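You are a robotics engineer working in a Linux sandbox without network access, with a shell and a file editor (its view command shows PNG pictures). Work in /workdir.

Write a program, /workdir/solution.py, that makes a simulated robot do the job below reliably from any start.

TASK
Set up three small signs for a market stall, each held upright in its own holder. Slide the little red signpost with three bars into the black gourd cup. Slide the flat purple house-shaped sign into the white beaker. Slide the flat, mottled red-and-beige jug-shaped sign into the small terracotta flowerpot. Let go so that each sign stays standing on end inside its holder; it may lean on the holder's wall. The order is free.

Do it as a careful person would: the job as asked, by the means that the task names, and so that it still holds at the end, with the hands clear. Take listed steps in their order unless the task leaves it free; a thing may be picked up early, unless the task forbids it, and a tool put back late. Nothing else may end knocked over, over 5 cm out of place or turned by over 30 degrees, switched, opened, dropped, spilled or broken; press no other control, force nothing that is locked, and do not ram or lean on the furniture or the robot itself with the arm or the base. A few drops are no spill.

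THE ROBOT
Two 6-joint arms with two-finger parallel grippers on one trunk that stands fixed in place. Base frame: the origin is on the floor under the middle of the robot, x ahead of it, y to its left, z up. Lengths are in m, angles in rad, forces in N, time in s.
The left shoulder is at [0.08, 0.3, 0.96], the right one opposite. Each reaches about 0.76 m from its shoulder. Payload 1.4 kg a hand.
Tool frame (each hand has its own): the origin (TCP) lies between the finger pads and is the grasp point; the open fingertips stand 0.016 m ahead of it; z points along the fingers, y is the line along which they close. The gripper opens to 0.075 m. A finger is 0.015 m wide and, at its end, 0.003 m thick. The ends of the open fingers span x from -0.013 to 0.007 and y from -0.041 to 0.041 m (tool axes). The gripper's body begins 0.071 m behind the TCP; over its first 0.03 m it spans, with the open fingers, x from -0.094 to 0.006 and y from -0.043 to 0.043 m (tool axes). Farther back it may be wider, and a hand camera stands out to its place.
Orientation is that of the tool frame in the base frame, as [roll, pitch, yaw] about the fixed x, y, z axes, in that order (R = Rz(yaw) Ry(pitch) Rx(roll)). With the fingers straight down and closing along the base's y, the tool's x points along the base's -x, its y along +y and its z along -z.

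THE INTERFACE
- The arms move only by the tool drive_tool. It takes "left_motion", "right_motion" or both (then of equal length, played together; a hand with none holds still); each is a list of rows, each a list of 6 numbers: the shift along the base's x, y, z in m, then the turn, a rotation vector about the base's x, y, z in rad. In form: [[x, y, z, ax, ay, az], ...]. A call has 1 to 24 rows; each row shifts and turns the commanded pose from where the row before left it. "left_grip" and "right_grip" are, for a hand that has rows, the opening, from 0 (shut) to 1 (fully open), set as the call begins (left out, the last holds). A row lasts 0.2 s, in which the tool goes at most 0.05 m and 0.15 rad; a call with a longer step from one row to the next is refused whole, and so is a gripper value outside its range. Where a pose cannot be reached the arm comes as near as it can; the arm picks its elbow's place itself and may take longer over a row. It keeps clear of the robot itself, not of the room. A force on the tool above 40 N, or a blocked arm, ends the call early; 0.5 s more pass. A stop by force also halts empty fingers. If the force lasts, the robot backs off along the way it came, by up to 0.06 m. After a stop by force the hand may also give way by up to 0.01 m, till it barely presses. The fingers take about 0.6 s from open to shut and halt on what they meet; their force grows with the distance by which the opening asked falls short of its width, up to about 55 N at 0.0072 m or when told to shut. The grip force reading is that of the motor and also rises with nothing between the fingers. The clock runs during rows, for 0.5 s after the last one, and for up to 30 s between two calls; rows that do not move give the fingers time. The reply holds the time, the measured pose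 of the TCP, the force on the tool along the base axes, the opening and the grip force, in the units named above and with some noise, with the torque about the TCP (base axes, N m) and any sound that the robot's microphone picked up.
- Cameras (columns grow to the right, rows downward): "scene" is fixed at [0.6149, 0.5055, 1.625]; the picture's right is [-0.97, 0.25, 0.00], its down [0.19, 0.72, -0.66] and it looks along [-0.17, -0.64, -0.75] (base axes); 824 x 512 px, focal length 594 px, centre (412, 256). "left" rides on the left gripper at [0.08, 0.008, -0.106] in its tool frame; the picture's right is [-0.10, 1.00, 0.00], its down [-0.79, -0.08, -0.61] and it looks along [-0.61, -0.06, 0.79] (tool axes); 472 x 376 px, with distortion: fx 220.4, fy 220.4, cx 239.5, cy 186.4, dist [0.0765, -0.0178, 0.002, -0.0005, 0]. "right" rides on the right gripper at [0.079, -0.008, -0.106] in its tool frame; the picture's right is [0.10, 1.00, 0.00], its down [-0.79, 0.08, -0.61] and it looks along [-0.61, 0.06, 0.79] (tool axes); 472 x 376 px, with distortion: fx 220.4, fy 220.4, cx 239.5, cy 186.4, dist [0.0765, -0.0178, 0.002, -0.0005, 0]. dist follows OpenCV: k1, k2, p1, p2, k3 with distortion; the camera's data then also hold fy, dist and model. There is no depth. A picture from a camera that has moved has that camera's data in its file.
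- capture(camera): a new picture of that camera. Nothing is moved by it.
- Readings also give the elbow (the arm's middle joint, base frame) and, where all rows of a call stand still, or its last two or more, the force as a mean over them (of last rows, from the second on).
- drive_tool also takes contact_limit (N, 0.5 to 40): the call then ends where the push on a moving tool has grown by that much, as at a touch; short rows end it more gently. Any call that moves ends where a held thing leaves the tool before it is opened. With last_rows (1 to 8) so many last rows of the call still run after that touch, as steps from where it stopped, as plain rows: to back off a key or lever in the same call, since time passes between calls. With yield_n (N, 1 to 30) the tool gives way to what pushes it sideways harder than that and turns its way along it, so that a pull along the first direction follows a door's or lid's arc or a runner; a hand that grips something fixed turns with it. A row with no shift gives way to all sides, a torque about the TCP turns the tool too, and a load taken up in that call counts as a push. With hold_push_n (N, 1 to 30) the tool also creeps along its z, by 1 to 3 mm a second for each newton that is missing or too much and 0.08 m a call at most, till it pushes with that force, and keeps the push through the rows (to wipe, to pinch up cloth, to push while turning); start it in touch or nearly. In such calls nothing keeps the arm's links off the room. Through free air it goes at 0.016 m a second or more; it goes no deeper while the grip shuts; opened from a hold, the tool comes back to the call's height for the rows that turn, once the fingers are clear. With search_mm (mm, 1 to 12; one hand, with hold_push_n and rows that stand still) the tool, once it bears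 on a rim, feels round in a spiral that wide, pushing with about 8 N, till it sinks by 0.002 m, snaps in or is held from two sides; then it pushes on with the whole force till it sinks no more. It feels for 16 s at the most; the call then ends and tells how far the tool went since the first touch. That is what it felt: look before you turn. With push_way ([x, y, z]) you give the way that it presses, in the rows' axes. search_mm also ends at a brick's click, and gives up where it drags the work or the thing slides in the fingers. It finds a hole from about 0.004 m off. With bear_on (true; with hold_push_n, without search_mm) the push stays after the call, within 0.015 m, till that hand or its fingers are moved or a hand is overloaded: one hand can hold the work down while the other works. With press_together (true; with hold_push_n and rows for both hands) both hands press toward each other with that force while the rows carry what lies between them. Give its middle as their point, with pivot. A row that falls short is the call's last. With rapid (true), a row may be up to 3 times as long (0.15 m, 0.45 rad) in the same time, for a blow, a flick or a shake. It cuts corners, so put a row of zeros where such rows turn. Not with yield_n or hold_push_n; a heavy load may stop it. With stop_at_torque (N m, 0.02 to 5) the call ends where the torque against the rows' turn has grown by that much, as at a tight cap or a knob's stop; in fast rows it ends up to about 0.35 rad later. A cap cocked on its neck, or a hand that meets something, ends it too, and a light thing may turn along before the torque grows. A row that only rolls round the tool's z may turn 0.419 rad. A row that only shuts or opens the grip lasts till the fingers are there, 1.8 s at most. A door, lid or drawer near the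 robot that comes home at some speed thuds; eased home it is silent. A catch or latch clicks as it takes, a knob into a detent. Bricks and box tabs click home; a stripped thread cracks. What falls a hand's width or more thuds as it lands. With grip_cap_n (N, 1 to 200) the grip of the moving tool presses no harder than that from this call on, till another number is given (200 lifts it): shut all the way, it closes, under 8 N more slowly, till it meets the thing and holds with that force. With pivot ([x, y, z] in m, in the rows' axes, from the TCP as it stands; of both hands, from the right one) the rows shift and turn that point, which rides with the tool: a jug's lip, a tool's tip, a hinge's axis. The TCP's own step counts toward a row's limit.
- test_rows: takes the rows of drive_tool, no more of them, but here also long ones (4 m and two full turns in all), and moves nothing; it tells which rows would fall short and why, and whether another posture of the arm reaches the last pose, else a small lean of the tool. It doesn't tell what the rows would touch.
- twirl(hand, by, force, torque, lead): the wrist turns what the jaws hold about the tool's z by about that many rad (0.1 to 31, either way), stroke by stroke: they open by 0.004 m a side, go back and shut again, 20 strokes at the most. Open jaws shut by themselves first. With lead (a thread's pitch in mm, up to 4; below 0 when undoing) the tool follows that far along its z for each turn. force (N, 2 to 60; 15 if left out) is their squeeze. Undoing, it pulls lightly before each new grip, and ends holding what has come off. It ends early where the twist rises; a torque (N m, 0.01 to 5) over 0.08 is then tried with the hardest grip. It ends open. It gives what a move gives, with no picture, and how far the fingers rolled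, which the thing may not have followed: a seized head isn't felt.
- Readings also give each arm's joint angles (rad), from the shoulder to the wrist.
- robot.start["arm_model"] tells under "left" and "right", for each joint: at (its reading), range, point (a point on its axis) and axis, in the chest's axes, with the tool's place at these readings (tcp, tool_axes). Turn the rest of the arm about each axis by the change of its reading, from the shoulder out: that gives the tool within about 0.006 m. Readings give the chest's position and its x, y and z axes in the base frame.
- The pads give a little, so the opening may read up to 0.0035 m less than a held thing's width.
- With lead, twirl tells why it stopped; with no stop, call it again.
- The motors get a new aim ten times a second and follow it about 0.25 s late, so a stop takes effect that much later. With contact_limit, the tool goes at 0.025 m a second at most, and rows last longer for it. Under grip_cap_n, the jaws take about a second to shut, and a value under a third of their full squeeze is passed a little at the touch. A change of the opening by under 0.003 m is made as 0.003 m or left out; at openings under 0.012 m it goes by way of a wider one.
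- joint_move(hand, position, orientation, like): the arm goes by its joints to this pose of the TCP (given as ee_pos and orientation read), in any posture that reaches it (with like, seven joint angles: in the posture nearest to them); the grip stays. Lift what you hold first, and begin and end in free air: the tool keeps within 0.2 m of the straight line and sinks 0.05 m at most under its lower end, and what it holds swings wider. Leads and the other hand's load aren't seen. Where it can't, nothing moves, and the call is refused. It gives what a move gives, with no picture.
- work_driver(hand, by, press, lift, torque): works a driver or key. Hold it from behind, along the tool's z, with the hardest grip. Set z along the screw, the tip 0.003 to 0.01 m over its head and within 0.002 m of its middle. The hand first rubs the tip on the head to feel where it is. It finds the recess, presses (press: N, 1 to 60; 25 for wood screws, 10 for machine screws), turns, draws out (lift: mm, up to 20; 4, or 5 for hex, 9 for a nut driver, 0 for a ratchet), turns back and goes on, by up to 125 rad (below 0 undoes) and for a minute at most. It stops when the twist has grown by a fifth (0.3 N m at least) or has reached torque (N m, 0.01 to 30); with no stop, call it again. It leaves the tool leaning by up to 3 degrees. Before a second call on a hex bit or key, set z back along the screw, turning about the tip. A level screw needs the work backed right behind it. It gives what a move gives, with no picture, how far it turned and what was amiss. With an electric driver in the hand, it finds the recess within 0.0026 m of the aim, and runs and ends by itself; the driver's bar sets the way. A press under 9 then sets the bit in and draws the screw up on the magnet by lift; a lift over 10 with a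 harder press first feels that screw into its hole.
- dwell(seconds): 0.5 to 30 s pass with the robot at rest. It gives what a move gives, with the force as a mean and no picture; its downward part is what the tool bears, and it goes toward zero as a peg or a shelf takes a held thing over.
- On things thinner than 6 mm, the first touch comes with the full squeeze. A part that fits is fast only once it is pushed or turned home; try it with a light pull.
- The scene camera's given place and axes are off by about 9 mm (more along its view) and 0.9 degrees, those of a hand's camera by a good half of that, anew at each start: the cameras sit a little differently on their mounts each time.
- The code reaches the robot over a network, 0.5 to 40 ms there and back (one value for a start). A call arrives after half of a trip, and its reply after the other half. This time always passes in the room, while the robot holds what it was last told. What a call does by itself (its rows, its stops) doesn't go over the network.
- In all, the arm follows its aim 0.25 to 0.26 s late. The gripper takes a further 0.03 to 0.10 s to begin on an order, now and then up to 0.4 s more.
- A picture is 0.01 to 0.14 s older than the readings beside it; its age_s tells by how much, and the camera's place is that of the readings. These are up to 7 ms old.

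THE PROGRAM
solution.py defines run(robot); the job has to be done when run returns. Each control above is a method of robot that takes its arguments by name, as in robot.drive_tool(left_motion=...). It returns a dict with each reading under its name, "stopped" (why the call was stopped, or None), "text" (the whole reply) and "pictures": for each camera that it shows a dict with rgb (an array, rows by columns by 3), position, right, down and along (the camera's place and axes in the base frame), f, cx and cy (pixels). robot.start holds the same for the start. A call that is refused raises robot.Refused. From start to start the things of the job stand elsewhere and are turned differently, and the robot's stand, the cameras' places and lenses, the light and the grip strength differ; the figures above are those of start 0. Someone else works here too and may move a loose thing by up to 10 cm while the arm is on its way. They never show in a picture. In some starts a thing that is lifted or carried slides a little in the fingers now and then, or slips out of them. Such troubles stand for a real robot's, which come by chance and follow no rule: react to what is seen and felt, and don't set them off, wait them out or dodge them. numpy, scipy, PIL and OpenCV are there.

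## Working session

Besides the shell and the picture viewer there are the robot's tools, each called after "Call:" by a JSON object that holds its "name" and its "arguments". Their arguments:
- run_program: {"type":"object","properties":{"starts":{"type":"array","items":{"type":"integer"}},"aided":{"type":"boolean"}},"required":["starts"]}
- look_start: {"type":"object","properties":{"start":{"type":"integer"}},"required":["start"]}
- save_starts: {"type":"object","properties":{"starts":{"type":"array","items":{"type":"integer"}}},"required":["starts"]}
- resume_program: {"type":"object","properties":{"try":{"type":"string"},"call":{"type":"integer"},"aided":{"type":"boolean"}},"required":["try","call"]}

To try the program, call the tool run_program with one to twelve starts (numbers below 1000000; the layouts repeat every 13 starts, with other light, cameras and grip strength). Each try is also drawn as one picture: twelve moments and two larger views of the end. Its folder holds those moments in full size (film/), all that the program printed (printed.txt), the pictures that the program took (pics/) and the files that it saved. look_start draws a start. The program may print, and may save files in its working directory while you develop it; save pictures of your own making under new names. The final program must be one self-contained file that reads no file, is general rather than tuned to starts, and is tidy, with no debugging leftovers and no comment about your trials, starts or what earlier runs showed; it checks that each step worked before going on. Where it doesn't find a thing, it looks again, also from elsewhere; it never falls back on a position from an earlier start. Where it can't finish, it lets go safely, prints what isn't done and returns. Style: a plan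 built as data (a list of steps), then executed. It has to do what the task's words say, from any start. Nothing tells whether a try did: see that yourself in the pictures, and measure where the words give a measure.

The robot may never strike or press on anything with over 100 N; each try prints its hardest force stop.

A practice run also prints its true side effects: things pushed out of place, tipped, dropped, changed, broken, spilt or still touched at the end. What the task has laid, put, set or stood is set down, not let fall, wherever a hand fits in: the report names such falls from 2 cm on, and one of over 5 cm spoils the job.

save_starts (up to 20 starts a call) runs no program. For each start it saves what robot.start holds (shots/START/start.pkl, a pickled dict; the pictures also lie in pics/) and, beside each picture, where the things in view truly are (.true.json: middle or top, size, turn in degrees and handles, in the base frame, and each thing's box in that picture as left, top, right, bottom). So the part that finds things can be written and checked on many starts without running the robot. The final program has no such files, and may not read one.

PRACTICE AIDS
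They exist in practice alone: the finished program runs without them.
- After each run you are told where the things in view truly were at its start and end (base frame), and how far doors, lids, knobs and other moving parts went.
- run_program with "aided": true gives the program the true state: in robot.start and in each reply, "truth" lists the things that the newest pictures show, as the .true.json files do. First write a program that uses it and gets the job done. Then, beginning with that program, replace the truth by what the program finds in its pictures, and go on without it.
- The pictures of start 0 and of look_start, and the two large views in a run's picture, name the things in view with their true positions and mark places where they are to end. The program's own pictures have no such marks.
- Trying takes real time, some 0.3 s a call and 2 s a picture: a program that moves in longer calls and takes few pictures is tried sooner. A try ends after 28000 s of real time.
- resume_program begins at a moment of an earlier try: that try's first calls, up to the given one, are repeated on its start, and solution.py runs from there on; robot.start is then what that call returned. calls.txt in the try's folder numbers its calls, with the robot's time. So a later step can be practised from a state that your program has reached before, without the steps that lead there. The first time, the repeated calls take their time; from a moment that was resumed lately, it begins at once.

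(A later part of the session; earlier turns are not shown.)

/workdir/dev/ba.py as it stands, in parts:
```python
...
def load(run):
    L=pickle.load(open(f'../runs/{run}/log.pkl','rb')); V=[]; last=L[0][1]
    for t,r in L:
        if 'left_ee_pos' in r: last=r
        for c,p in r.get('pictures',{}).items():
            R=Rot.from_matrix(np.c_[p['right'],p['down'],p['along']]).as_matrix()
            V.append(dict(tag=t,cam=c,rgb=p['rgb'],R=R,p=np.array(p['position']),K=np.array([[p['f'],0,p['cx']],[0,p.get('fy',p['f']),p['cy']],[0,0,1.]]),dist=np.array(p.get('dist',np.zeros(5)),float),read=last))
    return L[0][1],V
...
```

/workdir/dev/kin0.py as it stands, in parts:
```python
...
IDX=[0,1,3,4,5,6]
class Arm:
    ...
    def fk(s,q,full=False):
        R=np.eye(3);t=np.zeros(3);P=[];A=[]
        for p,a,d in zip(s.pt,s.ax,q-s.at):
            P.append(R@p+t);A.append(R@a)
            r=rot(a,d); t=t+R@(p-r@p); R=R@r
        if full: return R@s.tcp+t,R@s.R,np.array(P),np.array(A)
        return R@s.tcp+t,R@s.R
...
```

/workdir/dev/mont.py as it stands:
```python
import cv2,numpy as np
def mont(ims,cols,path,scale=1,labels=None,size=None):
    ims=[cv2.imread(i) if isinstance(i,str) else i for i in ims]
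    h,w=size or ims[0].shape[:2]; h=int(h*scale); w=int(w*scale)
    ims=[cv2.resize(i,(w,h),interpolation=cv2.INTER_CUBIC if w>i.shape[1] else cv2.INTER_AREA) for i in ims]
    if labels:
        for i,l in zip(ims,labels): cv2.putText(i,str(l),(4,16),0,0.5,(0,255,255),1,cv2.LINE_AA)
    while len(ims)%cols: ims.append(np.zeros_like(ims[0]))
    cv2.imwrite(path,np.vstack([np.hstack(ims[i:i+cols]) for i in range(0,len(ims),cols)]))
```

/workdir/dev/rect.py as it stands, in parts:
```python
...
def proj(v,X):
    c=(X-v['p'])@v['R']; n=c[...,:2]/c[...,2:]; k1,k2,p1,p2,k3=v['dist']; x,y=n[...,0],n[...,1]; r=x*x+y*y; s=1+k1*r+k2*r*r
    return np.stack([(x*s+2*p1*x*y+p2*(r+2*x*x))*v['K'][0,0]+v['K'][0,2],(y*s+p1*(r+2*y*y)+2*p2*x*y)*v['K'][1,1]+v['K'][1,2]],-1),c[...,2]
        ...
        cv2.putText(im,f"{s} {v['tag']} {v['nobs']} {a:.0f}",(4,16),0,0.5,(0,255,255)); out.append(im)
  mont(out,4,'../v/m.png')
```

View /workdir/v/m.png

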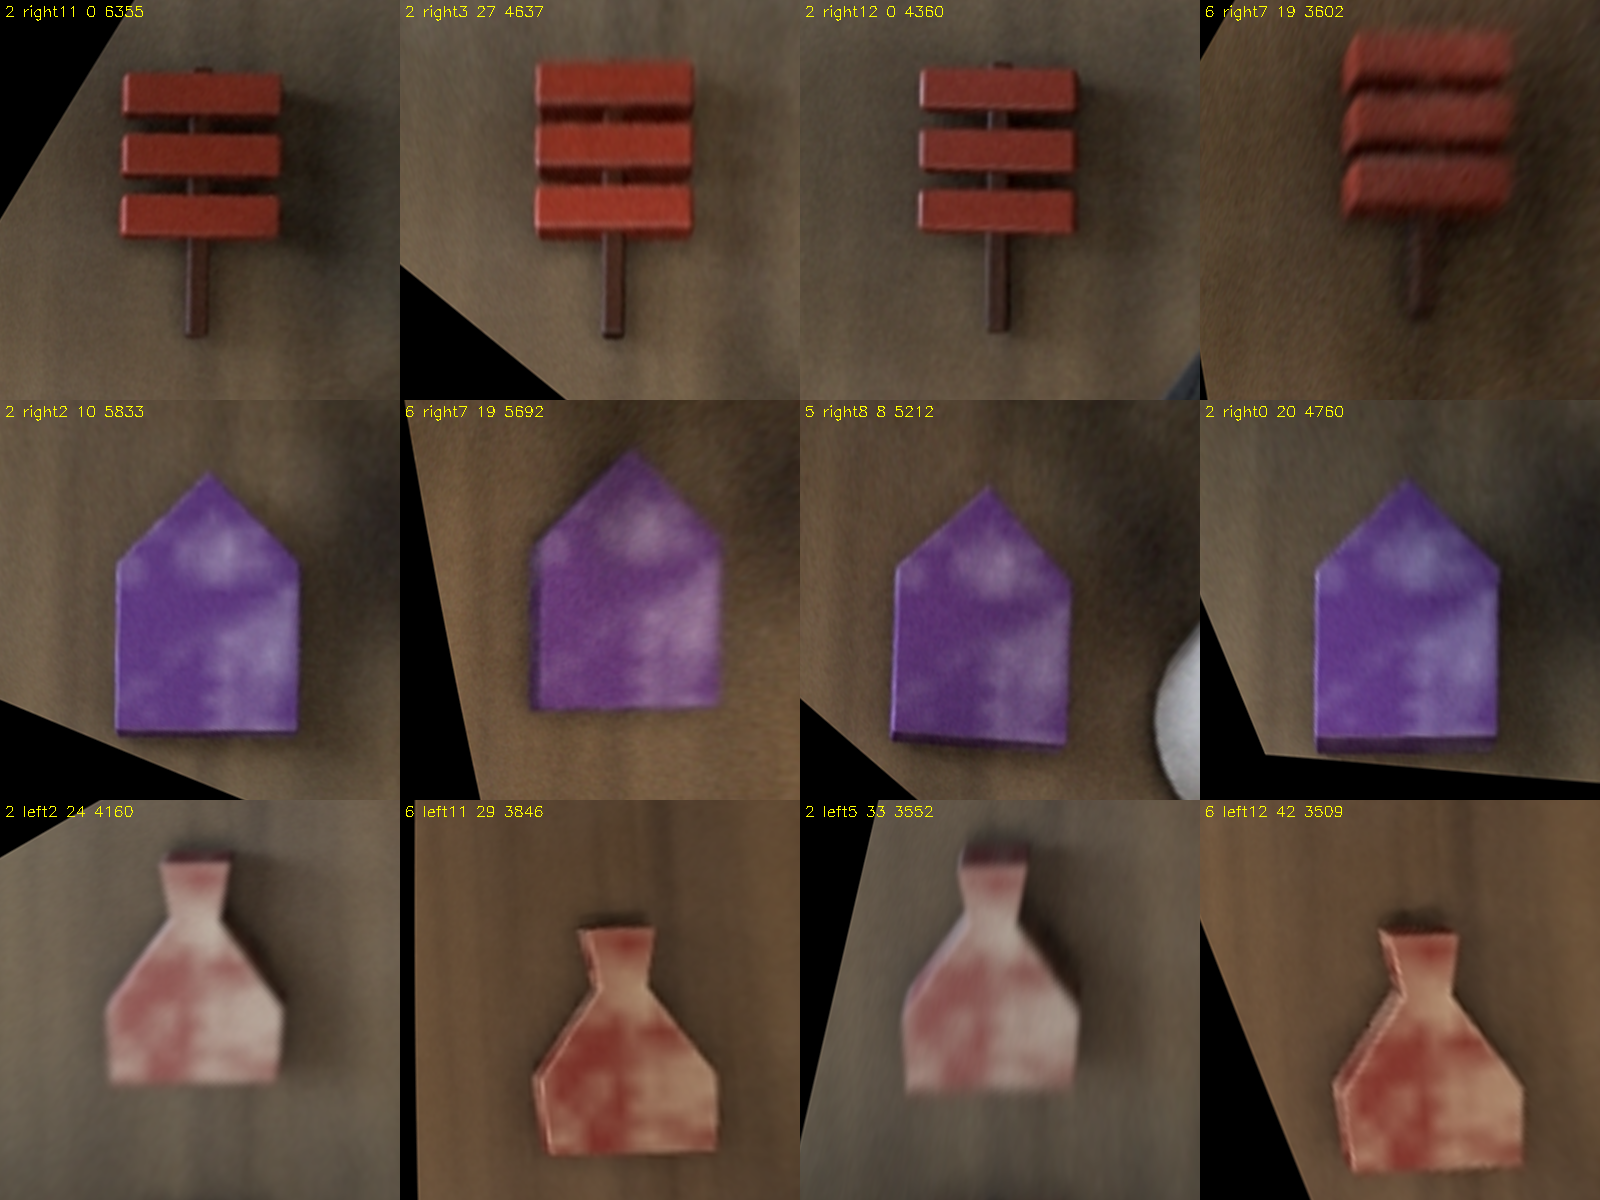

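```bash
cd /workdir/dev && cat > ef.py <<'EOF'
import pickle,cv2,numpy as np,json
from scipy.spatial.transform import Rotation as Rot
from rect import proj
from mont import mont
def mirror(h): h=np.array(h,float); return np.vstack([h,(h*[-1,1])[::-1][(h[::-1,0]!=0)]])
POLY={'house':[mirror([(30,0),(30,55),(0,85)])],'jug':[mirror([(28,0),(30,25),(8,55),(12,75)])],
 'post':[mirror([(26,a),(26,a+14)]) for a in (34,54,74)]+[mirror([(3.5,0),(3.5,33)])]}
LEN={'house':85,'jug':75,'post':90}
def sign_edges(name,c,step=2.5):
    P=[];T=[];K=[]
    for po in POLY[name]:
        for k,(a,b) in enumerate(zip(po,np.roll(po,-1,0))):
            l=np.linalg.norm(b-a); t=(b-a)/l; m=np.array([t[1],-t[0]]); n=max(1,int(l/step))
            for s in (np.arange(n)+.5)/n:
                p=a+(b-a)*(0.08+0.84*s); p=np.array([p[0],p[1]-LEN[name]/2])/1e3
                sv=(c[:2]-p)@m>0
                P.append([*p,0.0035]);T.append([*t,0]);K.append(1 if sv else 0)
                if sv and not(name=='post' and abs(m[1])>.5 and -0.005<p[1]<0.035): P.append([*p,-0.0035]);T.append([*t,0]);K.append(2)
    return np.array(P),np.array(T),np.array(K)
def prep(v):
    if 'img' not in v: v['img']=cv2.GaussianBlur(np.sqrt(v['rgb'].astype(np.float32)+8)*16,(0,0),0.6)
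def free(v,uv):
    h,w=v['rgb'].shape[:2]; ok=(uv[:,0]>4)&(uv[:,0]<w-4)&(uv[:,1]>4)&(uv[:,1]<h-4)
    if v['cam']!='scene':
        g=v['read'][v['cam']+'_gripper_width']/0.075; d=np.abs(uv[:,0]-239); y=uv[:,1]
        ok&=(y<260)&~((y>135)&(d>60*g-18)&(d<62*g+22+(y-135)*(0.55+0.65*g)))
    return ok
def profiles(v,uv,n,L):
    s=np.arange(-L,L+.01,.5); t=n[:,::-1]*[1,-1]; acc=0
    for o in(-1,0,1):
        g=(uv[:,None]+s[None,:,None]*n[:,None]+o*t[:,None]-0.5).astype(np.float32)
        acc=acc+cv2.remap(v['img'],g,None,cv2.INTER_CUBIC,borderMode=cv2.BORDER_REPLICATE)/3
    d=acc[:,2:]-acc[:,:-2]; lum=d.mean(2); g=np.sqrt(lum**2+6*((d-lum[...,None])**2).mean(2))
    return s[1:-1],g
def measure(v,P,T,L,sig):
    uv,z=proj(v,P); t=proj(v,P+1e-4*T)[0]-uv; t/=np.linalg.norm(t,axis=1)[:,None]; n=t[:,::-1]*[1,-1]
    ok=free(v,uv)&(z>0.03); uv=np.where(ok[:,None],uv,50.)
    s,g=profiles(v,uv,n,L); pk=(g[:,1:-1]>=g[:,:-2])&(g[:,1:-1]>g[:,2:])
    sc=pk*np.minimum(g[:,1:-1],25)*np.exp(-s[1:-1]**2/2/sig**2); k=sc.argmax(1)+1; i=np.arange(len(k))
    a,b,c=g[i,k-1],g[i,k],g[i,k+1]; off=s[k]+0.25*(a-c)/np.minimum(a-2*b+c,-1e-6)
    w=ok*(sc.max(1)>0)*np.clip((b-2)/8,0,1)
    return uv+np.where(w>0,off,0)[:,None]*n,n,w
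def moved(v,d): u=dict(v); u['p']=v['p']+d[:3]; u['R']=Rot.from_rotvec(d[3:]).as_matrix()@v['R']; return u
def fitcam(v,model,coarse=True):
    prep(v); P,T,W=model(v); uv,z=proj(v,P); ok=free(v,uv)&(z>0.03)&(np.linalg.norm((P-v['p'])@v['R'][:,:2],axis=1)<1.6*z); P,T,W=P[ok],T[ok],W[ok]
    v['n']=len(P)
    if len(P)<40: v['q']=0; return
    if coarse:
        im=cv2.GaussianBlur(v['img'],(0,0),1.2); gx=cv2.Sobel(im,-1,1,0)/8; gy=cv2.Sobel(im,-1,0,1)/8; best=(-1,)
        for rz in np.radians([-3,-1.5,0,1.5,3]):
          for ry in np.radians(np.arange(-5,5.1,.5)):
            for rx in np.radians(np.arange(-5,5.1,.5)):
                d=np.r_[0,0,0,v['R']@[rx,ry,rz]]; u=moved(v,d); uv=proj(u,P[::3])[0]
                if best[0]<0: t=proj(u,P[::3]+1e-4*T[::3])[0]-uv; t/=np.linalg.norm(t,axis=1)[:,None]; n=t[:,::-1]*[1,-1]
                x=np.clip(uv[:,0].astype(int),0,im.shape[1]-1); y=np.clip(uv[:,1].astype(int),0,im.shape[0]-1)
                a=np.linalg.norm(gx[y,x]*n[:,:1]+gy[y,x]*n[:,1:],axis=1); b=np.linalg.norm(gx[y,x]*n[:,1:]-gy[y,x]*n[:,:1],axis=1); s=(np.maximum(a-b,0)/(a+6)).mean()
                if s>best[0]: best=(s,u)
        v['R']=best[1]['R']
    for sig in (4,4,3,3,2,2,1.5,1.5,1,1,1):
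        tg,n,w=measure(v,P,T,2*sig+2,sig); w=w*W
        for it in range(2):
            f=lambda d:((proj(moved(v,d),P)[0]-tg)*n).sum(1); r=f(np.zeros(6)); J=np.array([(f(e*1e-5)-r)/1e-5 for e in np.eye(6)]).T
            ww=w/(1+(r/(0.5*sig))**2)/1.0**2; pw=np.r_[[1/0.012**2]*3,[1/0.06**2]*3]*(1 if sig<2 else 8); e=np.r_[v['p']-v['p0'],Rot.from_matrix(v['R']@v['R0'].T).as_rotvec()]
            H=J.T@(ww[:,None]*J)+np.diag(pw); d=-np.linalg.solve(H,J.T@(ww*r)+pw*e); u=moved(v,d); v['p'],v['R']=u['p'],u['R']
    v['q']=(w*(abs(r)<0.7)).sum()/W.sum(); v['H']=H-np.diag(pw); v['cov']=np.linalg.inv(H)
def signs_model(lay):
    def m(v):
        P=[];T=[];W=[]
        for k in POLY:
            c=np.array(lay[k]); c[2]=0.8635; p,t,kk=sign_edges(k,v['p']-c); P.append(p+c);T.append(t);W.append(np.where(kk==0,1,0.5))
        return np.vstack(P),np.vstack(T),np.concatenate(W)
    return m
if __name__=='__main__':
    from ba import load
    lay=json.load(open('layouts.json'))
    for s in (2,5,6):
        st,V=load(f'003_start{s}'); V=V[3:]
        for v in V:
            v['R0']=v['R'].copy(); v['p0']=v['p'].copy(); fitcam(v,signs_model(lay[str(s)]))
            if v['q']>0.4 and s<6: print(s,v['tag'],v['cam'][0],v['n'],round(v['q'],2),'dp',((v['p']-v['p0'])@v['R0']*1e3).round(1),'dR',np.degrees(Rot.from_matrix(v['R0'].T@v['R']).as_rotvec()).round(1),'sd',np.degrees(np.sqrt(np.diag(v['cov'])[3:].max())).round(2))
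            del v['img']
        pickle.dump((st,V),open(f'fit{s}.pkl','wb'))
EOF
time python3 ef.py
```

```text
2 left0 l 413 0.75 dp [-1.3  9.1  2.7] dR [ 0.5 -0.1  2.1] sd 0.91
2 left1 l 455 0.77 dp [2.8 8.2 2.6] dR [0.4 0.3 1.1] sd 0.77
2 left2 l 330 0.76 dp [2.5 7.4 4.3] dR [0.6 0.2 0.9] sd 0.72
2 left4 l 400 0.84 dp [-0.8  3.3  5.2] dR [-0.3  0.6  0.8] sd 0.49
2 left5 l 516 0.81 dp [-3.4  5.9  1.2] dR [-0.7  0.8  1.6] sd 0.54
2 left6 l 500 0.77 dp [-2.1  5.4 -1.4] dR [-0.8  0.4  1.8] sd 0.55
2 left7 l 425 0.57 dp [-1.7 -0.1 -2.2] dR [-1.4  0.8  0.6] sd 0.69
2 left7 s 516 0.84 dp [-2.5 -7.   0.1] dR [ 0.1 -1.2  0.3] sd 0.62
2 left8 l 534 0.73 dp [-2.  -0.1  2.8] dR [-1.3  0.7  0.8] sd 0.63
2 left9 l 446 0.75 dp [-1.3  0.5  4.1] dR [-1.4  0.8  0.5] sd 0.62
2 left10 l 520 0.75 dp [-2.5 -1.7  3.1] dR [-1.6  0.7  0.8] sd 0.57
2 left12 l 192 0.71 dp [-2.5 -9.1 -4.9] dR [-3.  -0.2  0.9] sd 0.83
2 left12 s 516 0.7 dp [-2.3 -4.1 -0.8] dR [ 0.2 -1.2  0.2] sd 0.63
2 right0 r 482 0.79 dp [ 1.6 -4.   7.1] dR [0.  0.9 1.2] sd 0.54
2 right1 r 328 0.81 dp [-0.3 11.5 -0.4] dR [2.2 0.6 0.2] sd 0.5
2 right2 r 221 0.68 dp [ 0.1 -2.6  3.3] dR [ 0.2  1.7 -0.3] sd 1.15
2 right2 s 516 0.81 dp [-3.9 -8.  -1.6] dR [ 0.  -1.2  0.2] sd 0.62
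2 right3 r 335 0.85 dp [ 5.2 12.2 -3.7] dR [ 2.6 -0.3 -1.1] sd 0.65
2 right5 r 511 0.77 dp [ 9.7  2.7 -5.8] dR [ 0.6 -0.3 -0.7] sd 0.51
2 right6 r 138 0.86 dp [ 6.7 -0.5  4.9] dR [ 1.1 -0.2 -1.3] sd 1.19
2 right7 s 516 0.82 dp [-2.5 -7.6 -0.4] dR [ 0.  -1.3  0.2] sd 0.62
2 right9 r 292 0.76 dp [12.8  0.3  6. ] dR [ 0.8 -1.4 -0.7] sd 1.15
2 right10 r 146 0.84 dp [-3.4 -5.6 -1.1] dR [-0.1  1.4 -0. ] sd 1.22
2 right11 r 407 0.76 dp [3.3 1.8 4.5] dR [ 1.1 -0.5 -0.7] sd 0.65
2 right12 r 306 0.76 dp [ -1.1 -20.   -5.6] dR [-3.1  0.8 -1.9] sd 1.24
2 right12 s 516 0.84 dp [-4.4 -6.9 -0.8] dR [ 0.1 -1.1  0.2] sd 0.62
2 right13 r 333 0.75 dp [ 6.  -0.4  7.6] dR [ 0.1 -1.  -1.3] sd 0.76
5 left0 l 444 0.89 dp [ 0.7  5.8 -2.7] dR [ 1.3 -0.1 -0. ] sd 0.8
5 left1 l 382 0.84 dp [-0.2  5.3 -1.8] dR [0.5 0.2 0.5] sd 0.52
5 left2 l 534 0.89 dp [ -4.7   1.  -12.1] dR [-1.   0.5  1.4] sd 0.53
5 left2 s 534 0.84 dp [-3.4  1.1  7.4] dR [-0.2  0.5  0.4] sd 0.52
5 left3 l 443 0.83 dp [-3.7  0.8  1.4] dR [-0.3  0.4  0.3] sd 0.57
5 left4 l 241 0.76 dp [-0.4  6.6 -1.3] dR [-0.1 -0.1  0.8] sd 0.83
5 left6 l 250 0.93 dp [-4.3 -7.9 -3.5] dR [-2.   0.6  0.7] sd 0.71
5 left7 s 534 0.52 dp [-6.1 -3.4  5.4] dR [-0.4  0.6  0.4] sd 0.55
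5 left8 l 520 0.82 dp [-5.7 -8.  -5.4] dR [-2.6  0.3  0.7] sd 0.51
5 left9 l 437 0.85 dp [  0.2 -14.7  -0.9] dR [-2.3 -0.9  1.9] sd 0.58
5 left10 l 72 0.89 dp [-6.8  0.5 -1.1] dR [-0.4  0.3  0. ] sd 1.82
5 left11 l 511 0.84 dp [-0.5 -1.1  3.6] dR [-0.7 -0.3 -0.2] sd 0.86
5 left12 l 104 0.87 dp [ 0.5 -1.  -4.5] dR [-1.1 -1.2 -0.2] sd 1.57
5 left12 s 534 0.84 dp [-3.2  1.1  7.5] dR [-0.2  0.5  0.4] sd 0.52
5 left13 l 305 0.78 dp [-3.8 -3.5  1.8] dR [-1.1 -0.3 -0.4] sd 1.05
5 right0 r 188 0.63 dp [-13.7   2.6  -1.7] dR [ 0.7  2.2 -2.8] sd 1.13
5 right1 r 492 0.79 dp [-1.1 -1.1 -3. ] dR [-0.2  0.6 -3.5] sd 0.73
5 right2 r 518 0.56 dp [-6.9 -3.  -1.1] dR [-0.4  1.9 -4. ] sd 0.81
5 right2 s 534 0.87 dp [-3.9  1.5  7.1] dR [-0.2  0.5  0.4] sd 0.52
5 right3 r 418 0.78 dp [-1.9  2.3 -3.7] dR [-0.2  0.9 -4.2] sd 0.61
5 right4 r 519 0.84 dp [ 1.5 -0.4 -1. ] dR [-0.3 -0.5 -3.8] sd 0.69
5 right5 r 406 0.78 dp [-0.7  3.4 -1.3] dR [-0.8 -0.3 -3.3] sd 0.8
5 right6 r 193 0.78 dp [2.6 4.4 7. ] dR [-0.5  1.  -3.8] sd 0.71
5 right7 r 371 0.81 dp [ 4.7 10.6 -5. ] dR [-0.5  0.2 -4.7] sd 0.53
5 right7 s 534 0.87 dp [-3.4  1.3  7.2] dR [-0.2  0.5  0.4] sd 0.52
5 right8 r 341 0.76 dp [-2.4  0.4  2.2] dR [-1.2  1.5 -2.6] sd 0.87
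5 right9 r 436 0.77 dp [ 7.6 -5.  -7.9] dR [-2.9  0.8 -4.1] sd 0.55
5 right10 r 194 0.53 dp [ 6.6 -1.6 -0.4] dR [-1.8  0.8 -1.3] sd 1.31
5 right11 r 343 0.73 dp [ 6.4 -2.9 -2.6] dR [-2.1  1.3 -2.6] sd 0.71
5 right12 r 146 0.74 dp [-7.  -7.5 -3.9] dR [-2.9  2.7 -1.1] sd 1.12
5 right12 s 534 0.86 dp [-4.1  1.6  6.8] dR [-0.2  0.5  0.4] sd 0.52
5 right13 r 406 0.88 dp [ -0.4 -13.4  -4.2] dR [-1.5  2.8 -2. ] sd 1.21
real	0m26.990s
user	0m26.496s
sys	0m0.261s
```

```bash
cd /workdir/dev && cat > em.py <<'EOF'
from ef import *
from kin0 import Arm,IDX
import sys
def design(a,v):
    h=v['cam']; q=np.array(v['read'][h+'_joint angles'])[IDX]; p,R,P,A=a.fk(q,True); c=v['p0']
    Jq=np.vstack([np.cross(A,c-P).T,A.T]); Jm=np.zeros((6,6)); Jm[:3,:3]=v['R0']; Jm[3:,3:]=v['R0']
    com=[P[0],(P[1]+P[2])/2,(P[2]+P[3])/2,P[4],P[5],p+R@[-0.04,0,-0.09]]; m=[0,1.47,0.98,0.47,0.40,0.6]
    tau=np.array([sum(m[k]*np.cross(com[k]-P[j],[0,0,-9.81])@A[j] for k in range(j,6)) for j in range(6)])
    return q,tau,Jq,Jm
if __name__=='__main__':
  for s in map(int,sys.argv[1:]):
    st,V=pickle.load(open(f'fit{s}.pkl','rb'))
    for h in('left','right'):
        a=Arm(st,h); W=[v for v in V if v['cam']==h and v['q']>0.65]; out=f'{s} {h} n={len(W)}'
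        for mod in ('m','mq','mqc','mqcb','mqcs'):
            Js=[];es=[];Hs=[]
            for v in W:
                q,tau,Jq,Jm=design(a,v); cols=[Jm*np.r_[[.003]*3,[.006]*3]]
                if 'q' in mod: cols.append(Jq*0.03)
                if 'c' in mod: cols.append(Jq*tau*[0,.003,.003,.01,.02,.05])
                if 'b' in mod: cols.append(Jq*np.tanh(tau/0.03)*0.01)
                if 's' in mod: cols.append(Jq*np.sin(q-a.at)*0.02)
                Js.append(np.hstack(cols)); es.append(np.r_[v['p']-v['p0'],Rot.from_matrix(v['R']@v['R0'].T).as_rotvec()]); Hs.append(v['H'])
            x=np.linalg.solve(sum(J.T@H@J for J,H in zip(Js,Hs))+np.eye(Js[0].shape[1]),sum(J.T@H@e for J,H,e in zip(Js,Hs,es)))
            chi=[(J@x-e)@H@(J@x-e) for J,H,e in zip(Js,Hs,es)]; out+=f' | {mod} {np.mean(chi):.1f} x2 {x@x:.0f}'
            if mod=='mqc': info=f'   mount {(x[:3]*3).round(1)} {(x[3:6]*.34).round(1)} dq {np.degrees(x[6:12]*.03).round(1)} c {x[12:].round(1)}'
        print(out); print(info)
EOF
python3 em.py 2 5 6
```

```text
2 left n=10 | m 394.2 x2 12 | mq 87.2 x2 8 | mqc 51.5 x2 73 | mqcb 43.9 x2 38 | mqcs 19.8 x2 48
   mount [ 3.   1.3 -3.3] [-0.7  0.1 -0.1] dq [ 0.9 -0.7 -4.3 -0.2  1.6  0.9] c [ 0.   0.5  3.9 -0.4 -0.8 -6.5]
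2 right n=11 | m 717.1 x2 18 | mq 157.1 x2 9 | mqc 96.1 x2 108 | mqcb 86.9 x2 71 | mqcs 33.3 x2 42
   mount [ 2.3 -0.1  3.1] [ 0.2  0.3 -0.1] dq [ 0.2  0.  -6.4  2.4  0.7 -0.3] c [ 0.   0.8  5.  -1.5 -0.9  7.8]
5 left n=12 | m 442.0 x2 9 | mq 70.1 x2 3 | mqc 50.4 x2 8 | mqcb 50.4 x2 7 | mqcs 40.0 x2 15
   mount [-1.5  1.9  1. ] [ 0.4 -0.4 -0.1] dq [ 0.1 -1.8 -0.2 -1.2  0.4  0.7] c [ 0.   0.8  1.4 -0.1  0.1 -0. ]
5 right n=11 | m 2132.4 x2 75 | mq 138.8 x2 27 | mqc 95.1 x2 53 | mqcb 94.9 x2 50 | mqcs 69.4 x2 52
   mount [ 5.9 -5.3 -3.6] [-0.7 -0.1 -0.3] dq [ 0.8 -4.1  5.7 -3.8  0.7 -1.1] c [ 0.   1.1 -3.4  1.5  0.5 -1.5]
6 left n=12 | m 1620.7 x2 287 | mq 120.7 x2 22 | mqc 109.1 x2 37 | mqcb 108.9 x2 27 | mqcs 35.4 x2 26
   mount [  0.9   4.7 -10.8] [ 0.6 -0.4  0. ] dq [ 0.5  1.  -2.   0.6  1.9 -2.8] c [ 0.  -0.2  1.2  0.1 -0.2 -3.2]
6 right n=10 | m 300.8 x2 47 | mq 52.0 x2 31 | mqc 32.5 x2 75 | mqcb 31.2 x2 77 | mqcs 26.9 x2 57
   mount [-3.7 -9.3 -9.7] [-1.  -0.2  0.1] dq [ 0.3  1.8 -7.2  2.7  1.   0.7] c [ 0.  -0.3  4.5 -1.3  1.1 -0.1]
```

```bash
cd /workdir/dev && cat > hold0.py <<'EOF'
from ef import *
lay=json.load(open('layouts.json')); out=[]
YAW={2:dict(gourd=85,beaker=-114,pot=83),5:dict(gourd=98,beaker=0,pot=59),6:dict(gourd=22,beaker=126,pot=116)}
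D={s:pickle.load(open(f'fit{s}.pkl','rb')) for s in (2,5,6)}
for name,top in (('gourd',0.949),('beaker',0.94),('pot',0.941)):
    c=[]
    for s in D:
        p=np.array(lay[str(s)][name]); p[2]=top
        for v in D[s][1]:
            if v['q']<0.6 or v['cam']=='scene': continue
            a=np.linspace(0,6.28,16); uv,z=proj(v,p+0.04*np.c_[np.cos(a),np.sin(a),0*a])
            if z.min()>0.04 and free(v,uv).mean()>0.85: c.append((cv2.contourArea(uv.astype(np.float32)),p,v,s))
    c.sort(key=lambda t:-t[0])
    for a,p,v,s in c[:4]:
        g=np.stack(np.meshgrid(np.arange(-200,200)/3.5e3,np.arange(200,-200,-1)/3.5e3,[0.]),-1)[:,:,0]@Rot.from_euler('z',YAW[s][name],degrees=True).as_matrix().T+p
        uv,_=proj(v,g); im=cv2.remap(v['rgb'],(uv-0.5).astype(np.float32),None,cv2.INTER_CUBIC)[...,::-1].copy()
        im=(255*(im/255)**0.7).astype(np.uint8)
        for r in (25,30,35,40,45):
            for t in np.arange(0,6.28,0.2): cv2.circle(im,(int(200+3.5*r*np.cos(t)),int(200+3.5*r*np.sin(t))),1,(0,255,0) if r%10 else (255,255,0),-1)
        cv2.putText(im,f"{s} {v['tag']} {a:.0f} dots r=25..45",(4,16),0,0.5,(0,255,255)); out.append(im)
mont(out,4,'../v/m.png')
EOF
python3 hold0.py
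```

```text
(no output)
```

View /workdir/v/m.png

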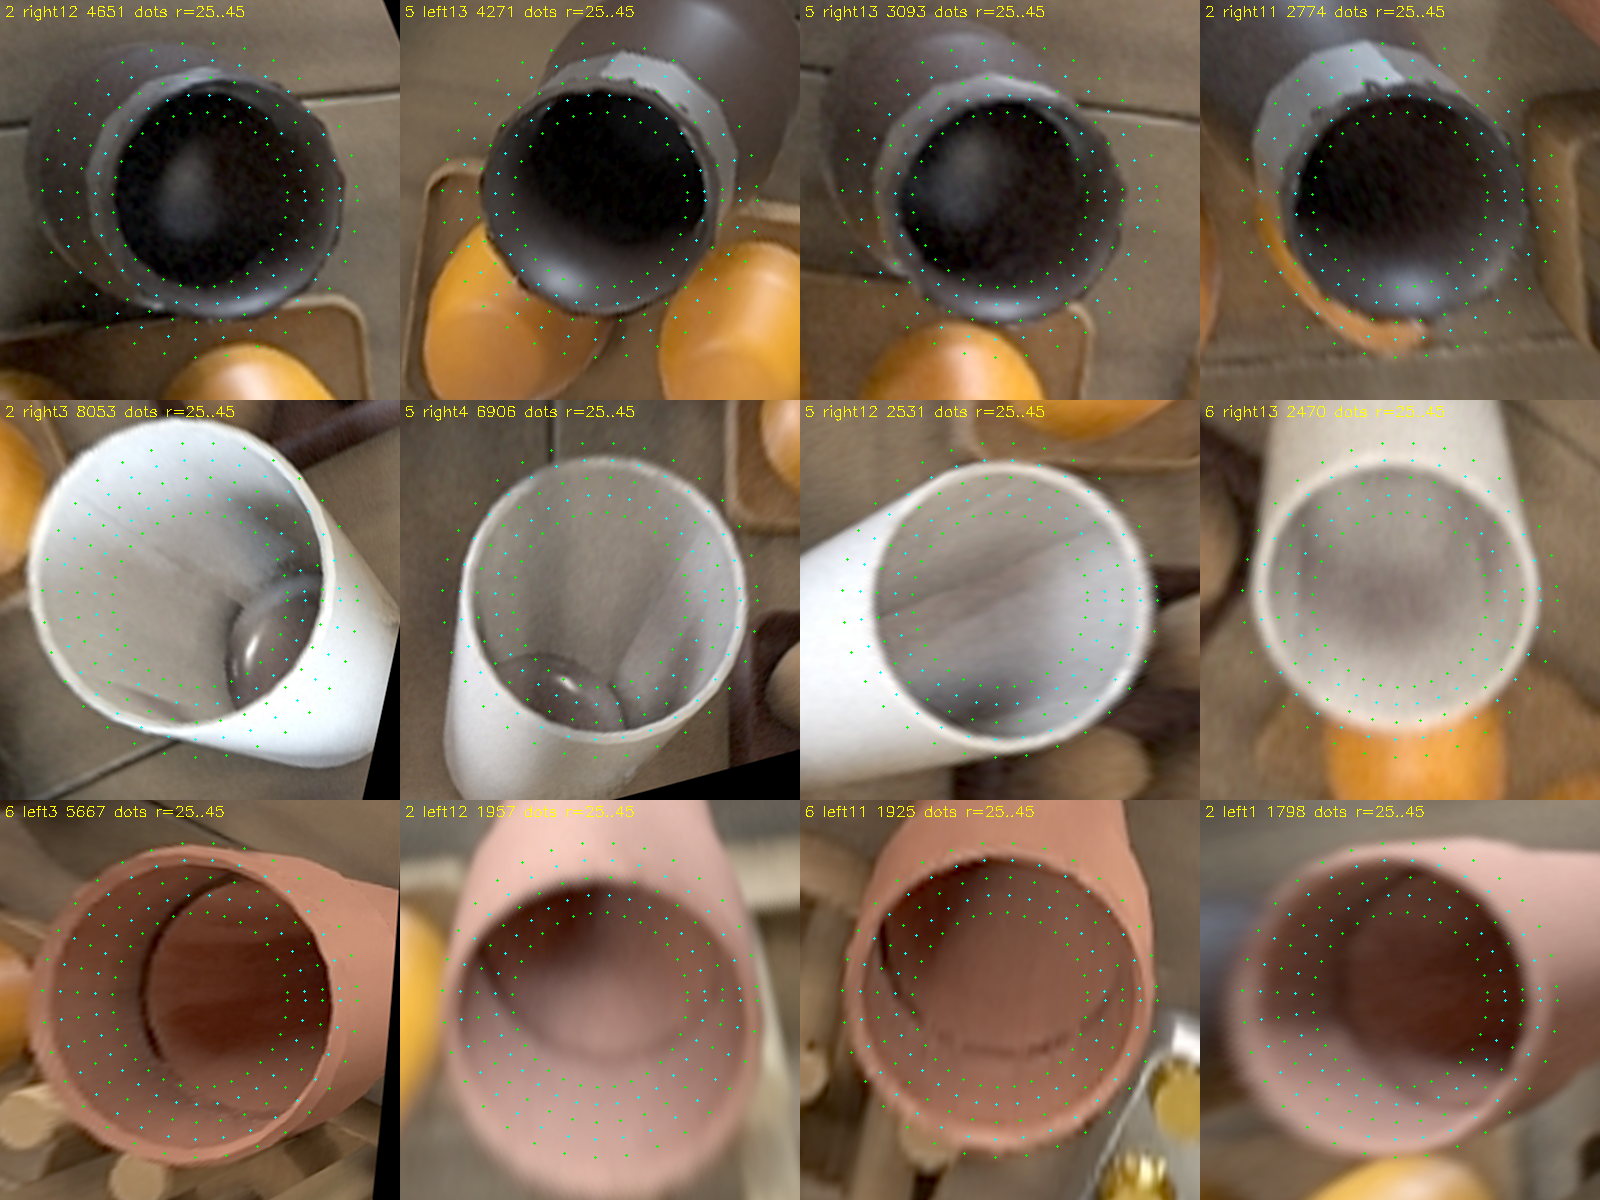

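```bash
cd /workdir/dev && cat > hold1.py <<'EOF'
from ef import *
lay=json.load(open('layouts.json')); out=[]
PROF={'gourd':[(22,0),(34,8),(41,22),(42,36),(39,55),(33,73),(33,89)],'beaker':[(31,0),(38,8),(40,20),(40,80)],'pot':[(29,0),(41,62),(44,63),(45,81)]}
D={s:pickle.load(open(f'fit{s}.pkl','rb')) for s in (2,5,6)}
for name in PROF:
    c=[]
    for s in D:
        p=np.array(lay[str(s)][name]); p[2]=0.86
        for v in D[s][1]:
            if v['q']<0.6 or v['cam']=='scene' or v['n']<300: continue
            a=np.linspace(0,6.28,16); X=np.vstack([p+np.c_[r*np.cos(a),r*np.sin(a),0*a+z]/1e3 for r,z in PROF[name]]); uv,z=proj(v,X)
            if z.min()>0.04 and free(v,uv).mean()>0.93: c.append((-np.linalg.norm(v['p']-p),p,v,s))
    c.sort(key=lambda t:-t[0])
    for a,p,v,s in c[:4]:
        m=p+[0,0,0.045]; d=m-v['p']; d/=np.linalg.norm(d); r=np.cross(d,[0,0,1]); r/=np.linalg.norm(r); u=np.cross(r,d)
        g=np.stack(np.meshgrid(np.arange(-200,200)/3e3,np.arange(200,-200,-1)/3e3),-1); g=m+g[...,:1]*r+g[...,1:]*u
        uv,_=proj(v,g); im=cv2.remap(v['rgb'],(uv-0.5).astype(np.float32),None,cv2.INTER_CUBIC)[...,::-1].copy(); im=(255*(im/255)**0.7).astype(np.uint8)
        a=np.linspace(0,6.28,40)
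        for rr,z in PROF[name]:
            X=p+np.c_[rr*np.cos(a),rr*np.sin(a),0*a+z]/1e3-v['p']; X=X/(X@d)[:,None]*np.linalg.norm(m-v['p'])
            for x in X: cv2.circle(im,(int(200+3e3*x@r),int(200-3e3*x@u)),1,(0,255,0),-1)
        cv2.putText(im,f"{s} {v['tag']}",(4,16),0,0.5,(0,255,255)); out.append(im)
mont(out,4,'../v/m.png',0.85)
EOF
python3 hold1.py
python3 - <<'EOF'
import pickle,cv2,numpy as np
out=[]
st,V=pickle.load(open('/workdir/dev/fit5.pkl','rb'))
for h in ('left','right'):
  row=[]
  for op in (1,0):
    I=[v['rgb'].astype(np.float32) for v in V if v['cam']==h and (v['read'][h+'_gripper_width']>0.03)==op]
    g=np.mean([np.hypot(cv2.Sobel(np.sqrt(i),-1,1,0),cv2.Sobel(np.sqrt(i),-1,0,1)).mean(2)**.5 for i in I],0); m=np.mean(I,0)
    im=np.clip(255*(m/255)**0.6*0.8+(g[...,None]-1)*35,0,255).astype(np.uint8)[130:376,(0 if op else 120):(472 if op else 360),::-1]
    row.append(cv2.resize(im,None,fx=2,fy=2,interpolation=cv2.INTER_CUBIC))
  out.append(np.hstack(row))
cv2.imwrite('/workdir/v/f.png',np.vstack(out))
EOF
```

```text
(no output)
```

View /workdir/v/m.png

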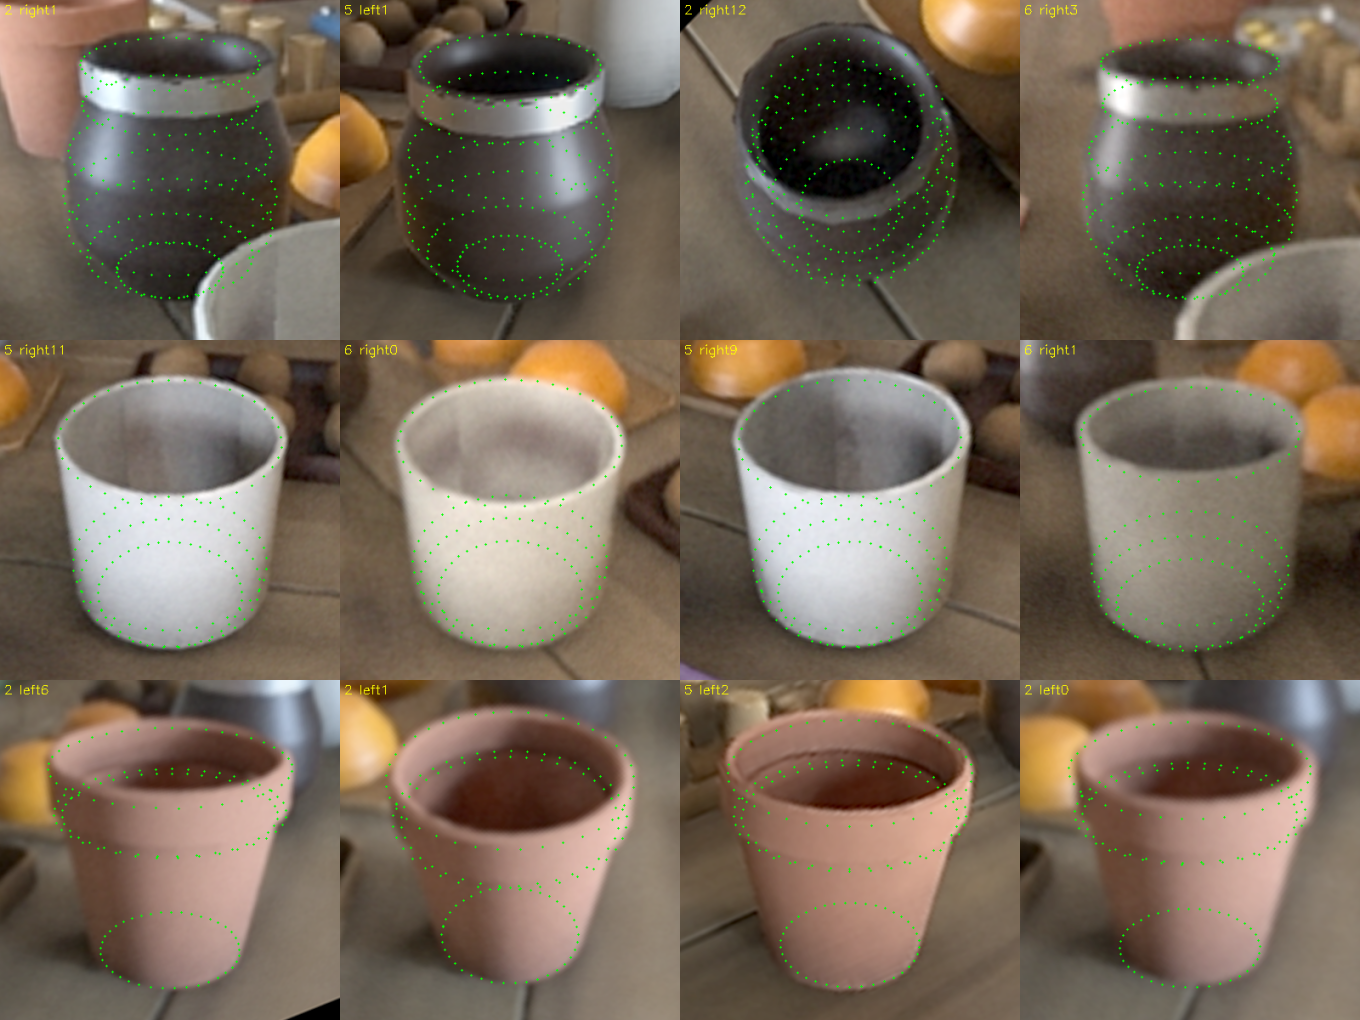

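View /workdir/v/f.png

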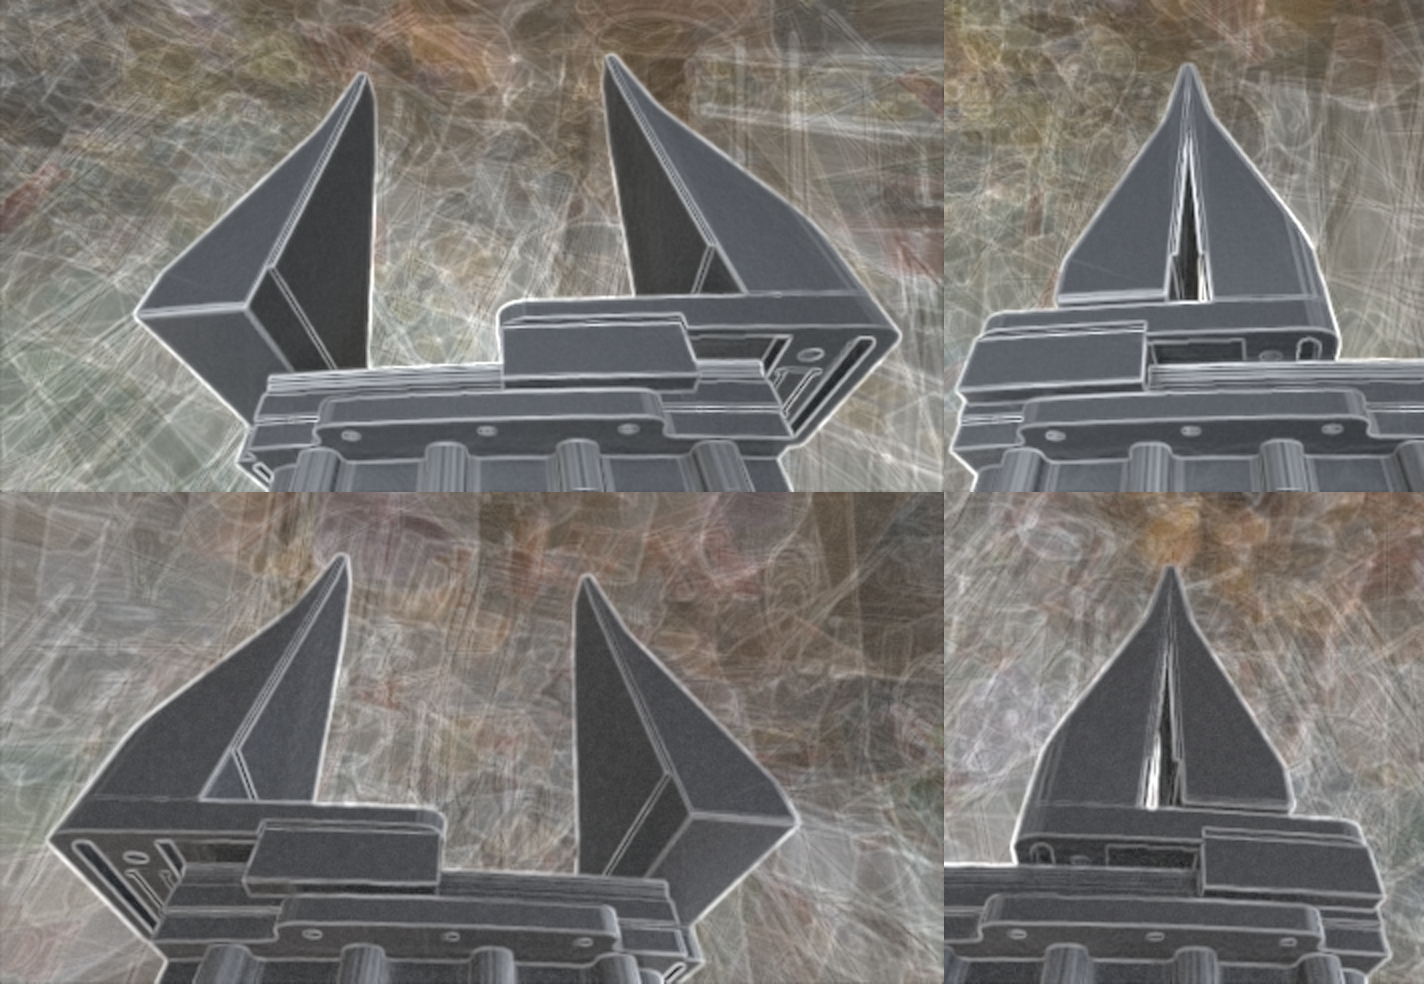

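```bash
cd /workdir/dev && cat > fing0.py <<'EOF'
from ef import *
from scipy.optimize import least_squares
from ba import load
np.set_printoptions(suppress=True,linewidth=200)
def nominal(st,h):
    p=st['pictures'][h]; R=Rot.from_euler('xyz',st[h+'_orientation']).as_matrix()
    return R.T@(p['position']-np.array(st[h+'_ee_pos'])),R.T@Rot.from_matrix(np.c_[p['right'],p['down'],p['along']]).as_matrix()
for i in (0,1,2,5):
    st=pickle.load(open(f'../shots/{i}/start.pkl','rb'))
    for h in('left','right'): p,R=nominal(st,h); print(i,h,(p*1e3).round(1),np.degrees(Rot.from_matrix(R).as_rotvec()).round(2),[st['pictures'][h][k] for k in ('f','cx','cy')],st['pictures'][h]['dist'])
st,V=pickle.load(open('fit5.pkl','rb'))
# landmark, hand, open, side, x, y
O=[(0,'l',1,-1,362,72),(0,'l',1,1,610,55),(0,'l',0,-1,1184,63),(0,'l',0,1,1190,63),(0,'r',1,-1,343,553),(0,'r',1,1,586,574),(0,'r',0,-1,1168,566),(0,'r',0,1,1174,566),
(1,'l',1,-1,330,115),(1,'l',1,1,655,102),(1,'l',0,-1,1168,115),(1,'l',0,1,1211,113),(1,'r',1,-1,318,595),(1,'r',1,1,622,623),(1,'r',0,-1,1150,617),(1,'r',0,1,1192,620),
(2,'l',1,-1,135,316),(2,'r',1,1,799,826),(2,'r',0,1,1292,812),(2,'l',0,-1,1057,304),
(3,'l',1,-1,245,308),(3,'l',0,-1,1168,294),(3,'r',1,1,692,815),(3,'r',0,1,1185,802),
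(4,'l',1,-1,271,267),(4,'l',1,1,712,246),(4,'l',0,-1,1172,256),(4,'l',0,1,1203,255),(4,'r',1,-1,235,750),(4,'r',1,1,670,772),(4,'r',0,-1,1152,760),(4,'r',0,1,1184,762),
(5,'l',1,-1,160,275),(5,'l',0,-1,1063,268),(5,'r',1,1,780,785),(5,'r',0,1,1287,770),
(6,'l',1,1,902,333),(6,'l',0,1,1340,338),(6,'r',1,-1,48,840),(6,'r',0,-1,1014,846),
(7,'l',1,1,500,312),(7,'l',0,1,985,320),(7,'r',1,-1,446,818),(7,'r',0,-1,1362,826)]
cam={}
for h in('left','right'):
    v=[v for v in V if v['cam']==h][0]; p,R=nominal(st,h); cam[h[0]]=dict(p=p,R=R,K=v['K'],dist=v['dist'])
def res(x):
    r=[x[:3]/3e-3,x[3:6]/6e-3,x[6:9]/3e-3,x[9:12]/6e-3,[(x[14]-0.016)/3e-4]]; L=x[12:].reshape(-1,3)
    for k,h,o,s,a,b in O:
        u=moved(cam[h],x[:6] if h=='l' else x[6:12]); X=L[k]*[1,s,1]+[0,s*0.0375*o,0]
        r.append(proj(u,X)[0]-[(a if o else a-944+240)/2,(b-(492 if h=='r' else 0))/2+130])
    return np.concatenate(r)
s=least_squares(res,np.r_[np.zeros(12),np.tile([0,0.005,-0.02],8)]); print((s.x.reshape(-1,3)*1e3).round(1),np.abs(s.fun[13:]).max())
for h,d in(('l',s.x[:6]),('r',s.x[6:12])):
  u=moved(cam[h],d)
  for sd,a,b in {'l':[(-1,373,92),(-1,375,150),(-1,368,365),(1,604,70),(1,607,140),(1,634,295)],'r':[(1,576,595),(1,576,680),(1,580,873),(-1,350,565),(-1,342,650),(-1,313,800)]}[h]:
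    n=cv2.undistortPoints(np.array([[[a/2,(b-(492 if h=='r' else 0))/2+130]]]),u['K'],u['dist'])[0,0]; r=u['R']@np.r_[n,1]; print(h,sd,((u['p']+r*(sd*0.0378-u['p'][1])/r[1])*1e3).round(1))
EOF
python3 fing0.py
```

```text
0 left [  80.6    7.6 -106.6] [-28.51 -31.39  91.75] [220.4, 239.5, 186.4] [ 0.0765 -0.0178  0.002  -0.0005  0.    ]
0 right [  79.5   -7.4 -106.8] [-30.52 -27.72  81.07] [220.4, 239.5, 186.4] [ 0.0765 -0.0178  0.002  -0.0005  0.    ]
1 left [  80.6    7.8 -106.7] [-28.45 -31.43  91.79] [220.4, 239.5, 186.4] [ 0.0765 -0.0178  0.002  -0.0005  0.    ]
1 right [  79.4   -7.4 -106.6] [-30.59 -27.7   81.13] [220.4, 239.5, 186.4] [ 0.0765 -0.0178  0.002  -0.0005  0.    ]
2 left [  79.9    8.7 -106.8] [-28.37 -31.43  91.69] [220.4, 239.5, 186.4] [ 0.0765 -0.0178  0.002  -0.0005  0.    ]
2 right [  79.4   -7.9 -106.6] [-30.53 -27.77  81.05] [220.4, 239.5, 186.4] [ 0.0765 -0.0178  0.002  -0.0005  0.    ]
5 left [  80.2    7.1 -106.4] [-28.41 -31.34  91.76] [220.4, 239.5, 186.4] [ 0.0765 -0.0178  0.002  -0.0005  0.    ]
5 right [  79.6   -7.7 -106.7] [-30.53 -27.68  81.1 ] [220.4, 239.5, 186.4] [ 0.0765 -0.0178  0.002  -0.0005  0.    ]
[[ -2.2  -1.2   2.5]
 [  8.8   2.5  -7.7]
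 [  2.2   3.3   3.4]
 [ -1.8  -0.8  -1.4]
 [  5.7   1.2  15.9]
 [  4.3   5.9  -7.2]
 [  7.4  22.4 -63. ]
 [  7.9   3.3 -62.8]
 [  7.    3.  -54.6]
 [  7.1  23.2 -55.3]
 [  5.3  23.7 -69.1]
 [  5.4 -35.  -64.3]] 5.678571849837709
l -1 [ -2.7 -37.8  16.5]
l -1 [-16.7 -37.8   3.3]
l -1 [-52.9 -37.8 -46.3]
l 1 [-0.8 37.8 17. ]
l 1 [-20.2  37.8   5.2]
l 1 [-41.9  37.8 -35.2]
r 1 [-4.5 37.8 18.5]
r 1 [-22.   37.8  -4.3]
r 1 [-52.9  37.8 -48.2]
r -1 [  0.9 -37.8  17.5]
r -1 [-19.6 -37.8  -0.4]
r -1 [-39.9 -37.8 -38.1]
```

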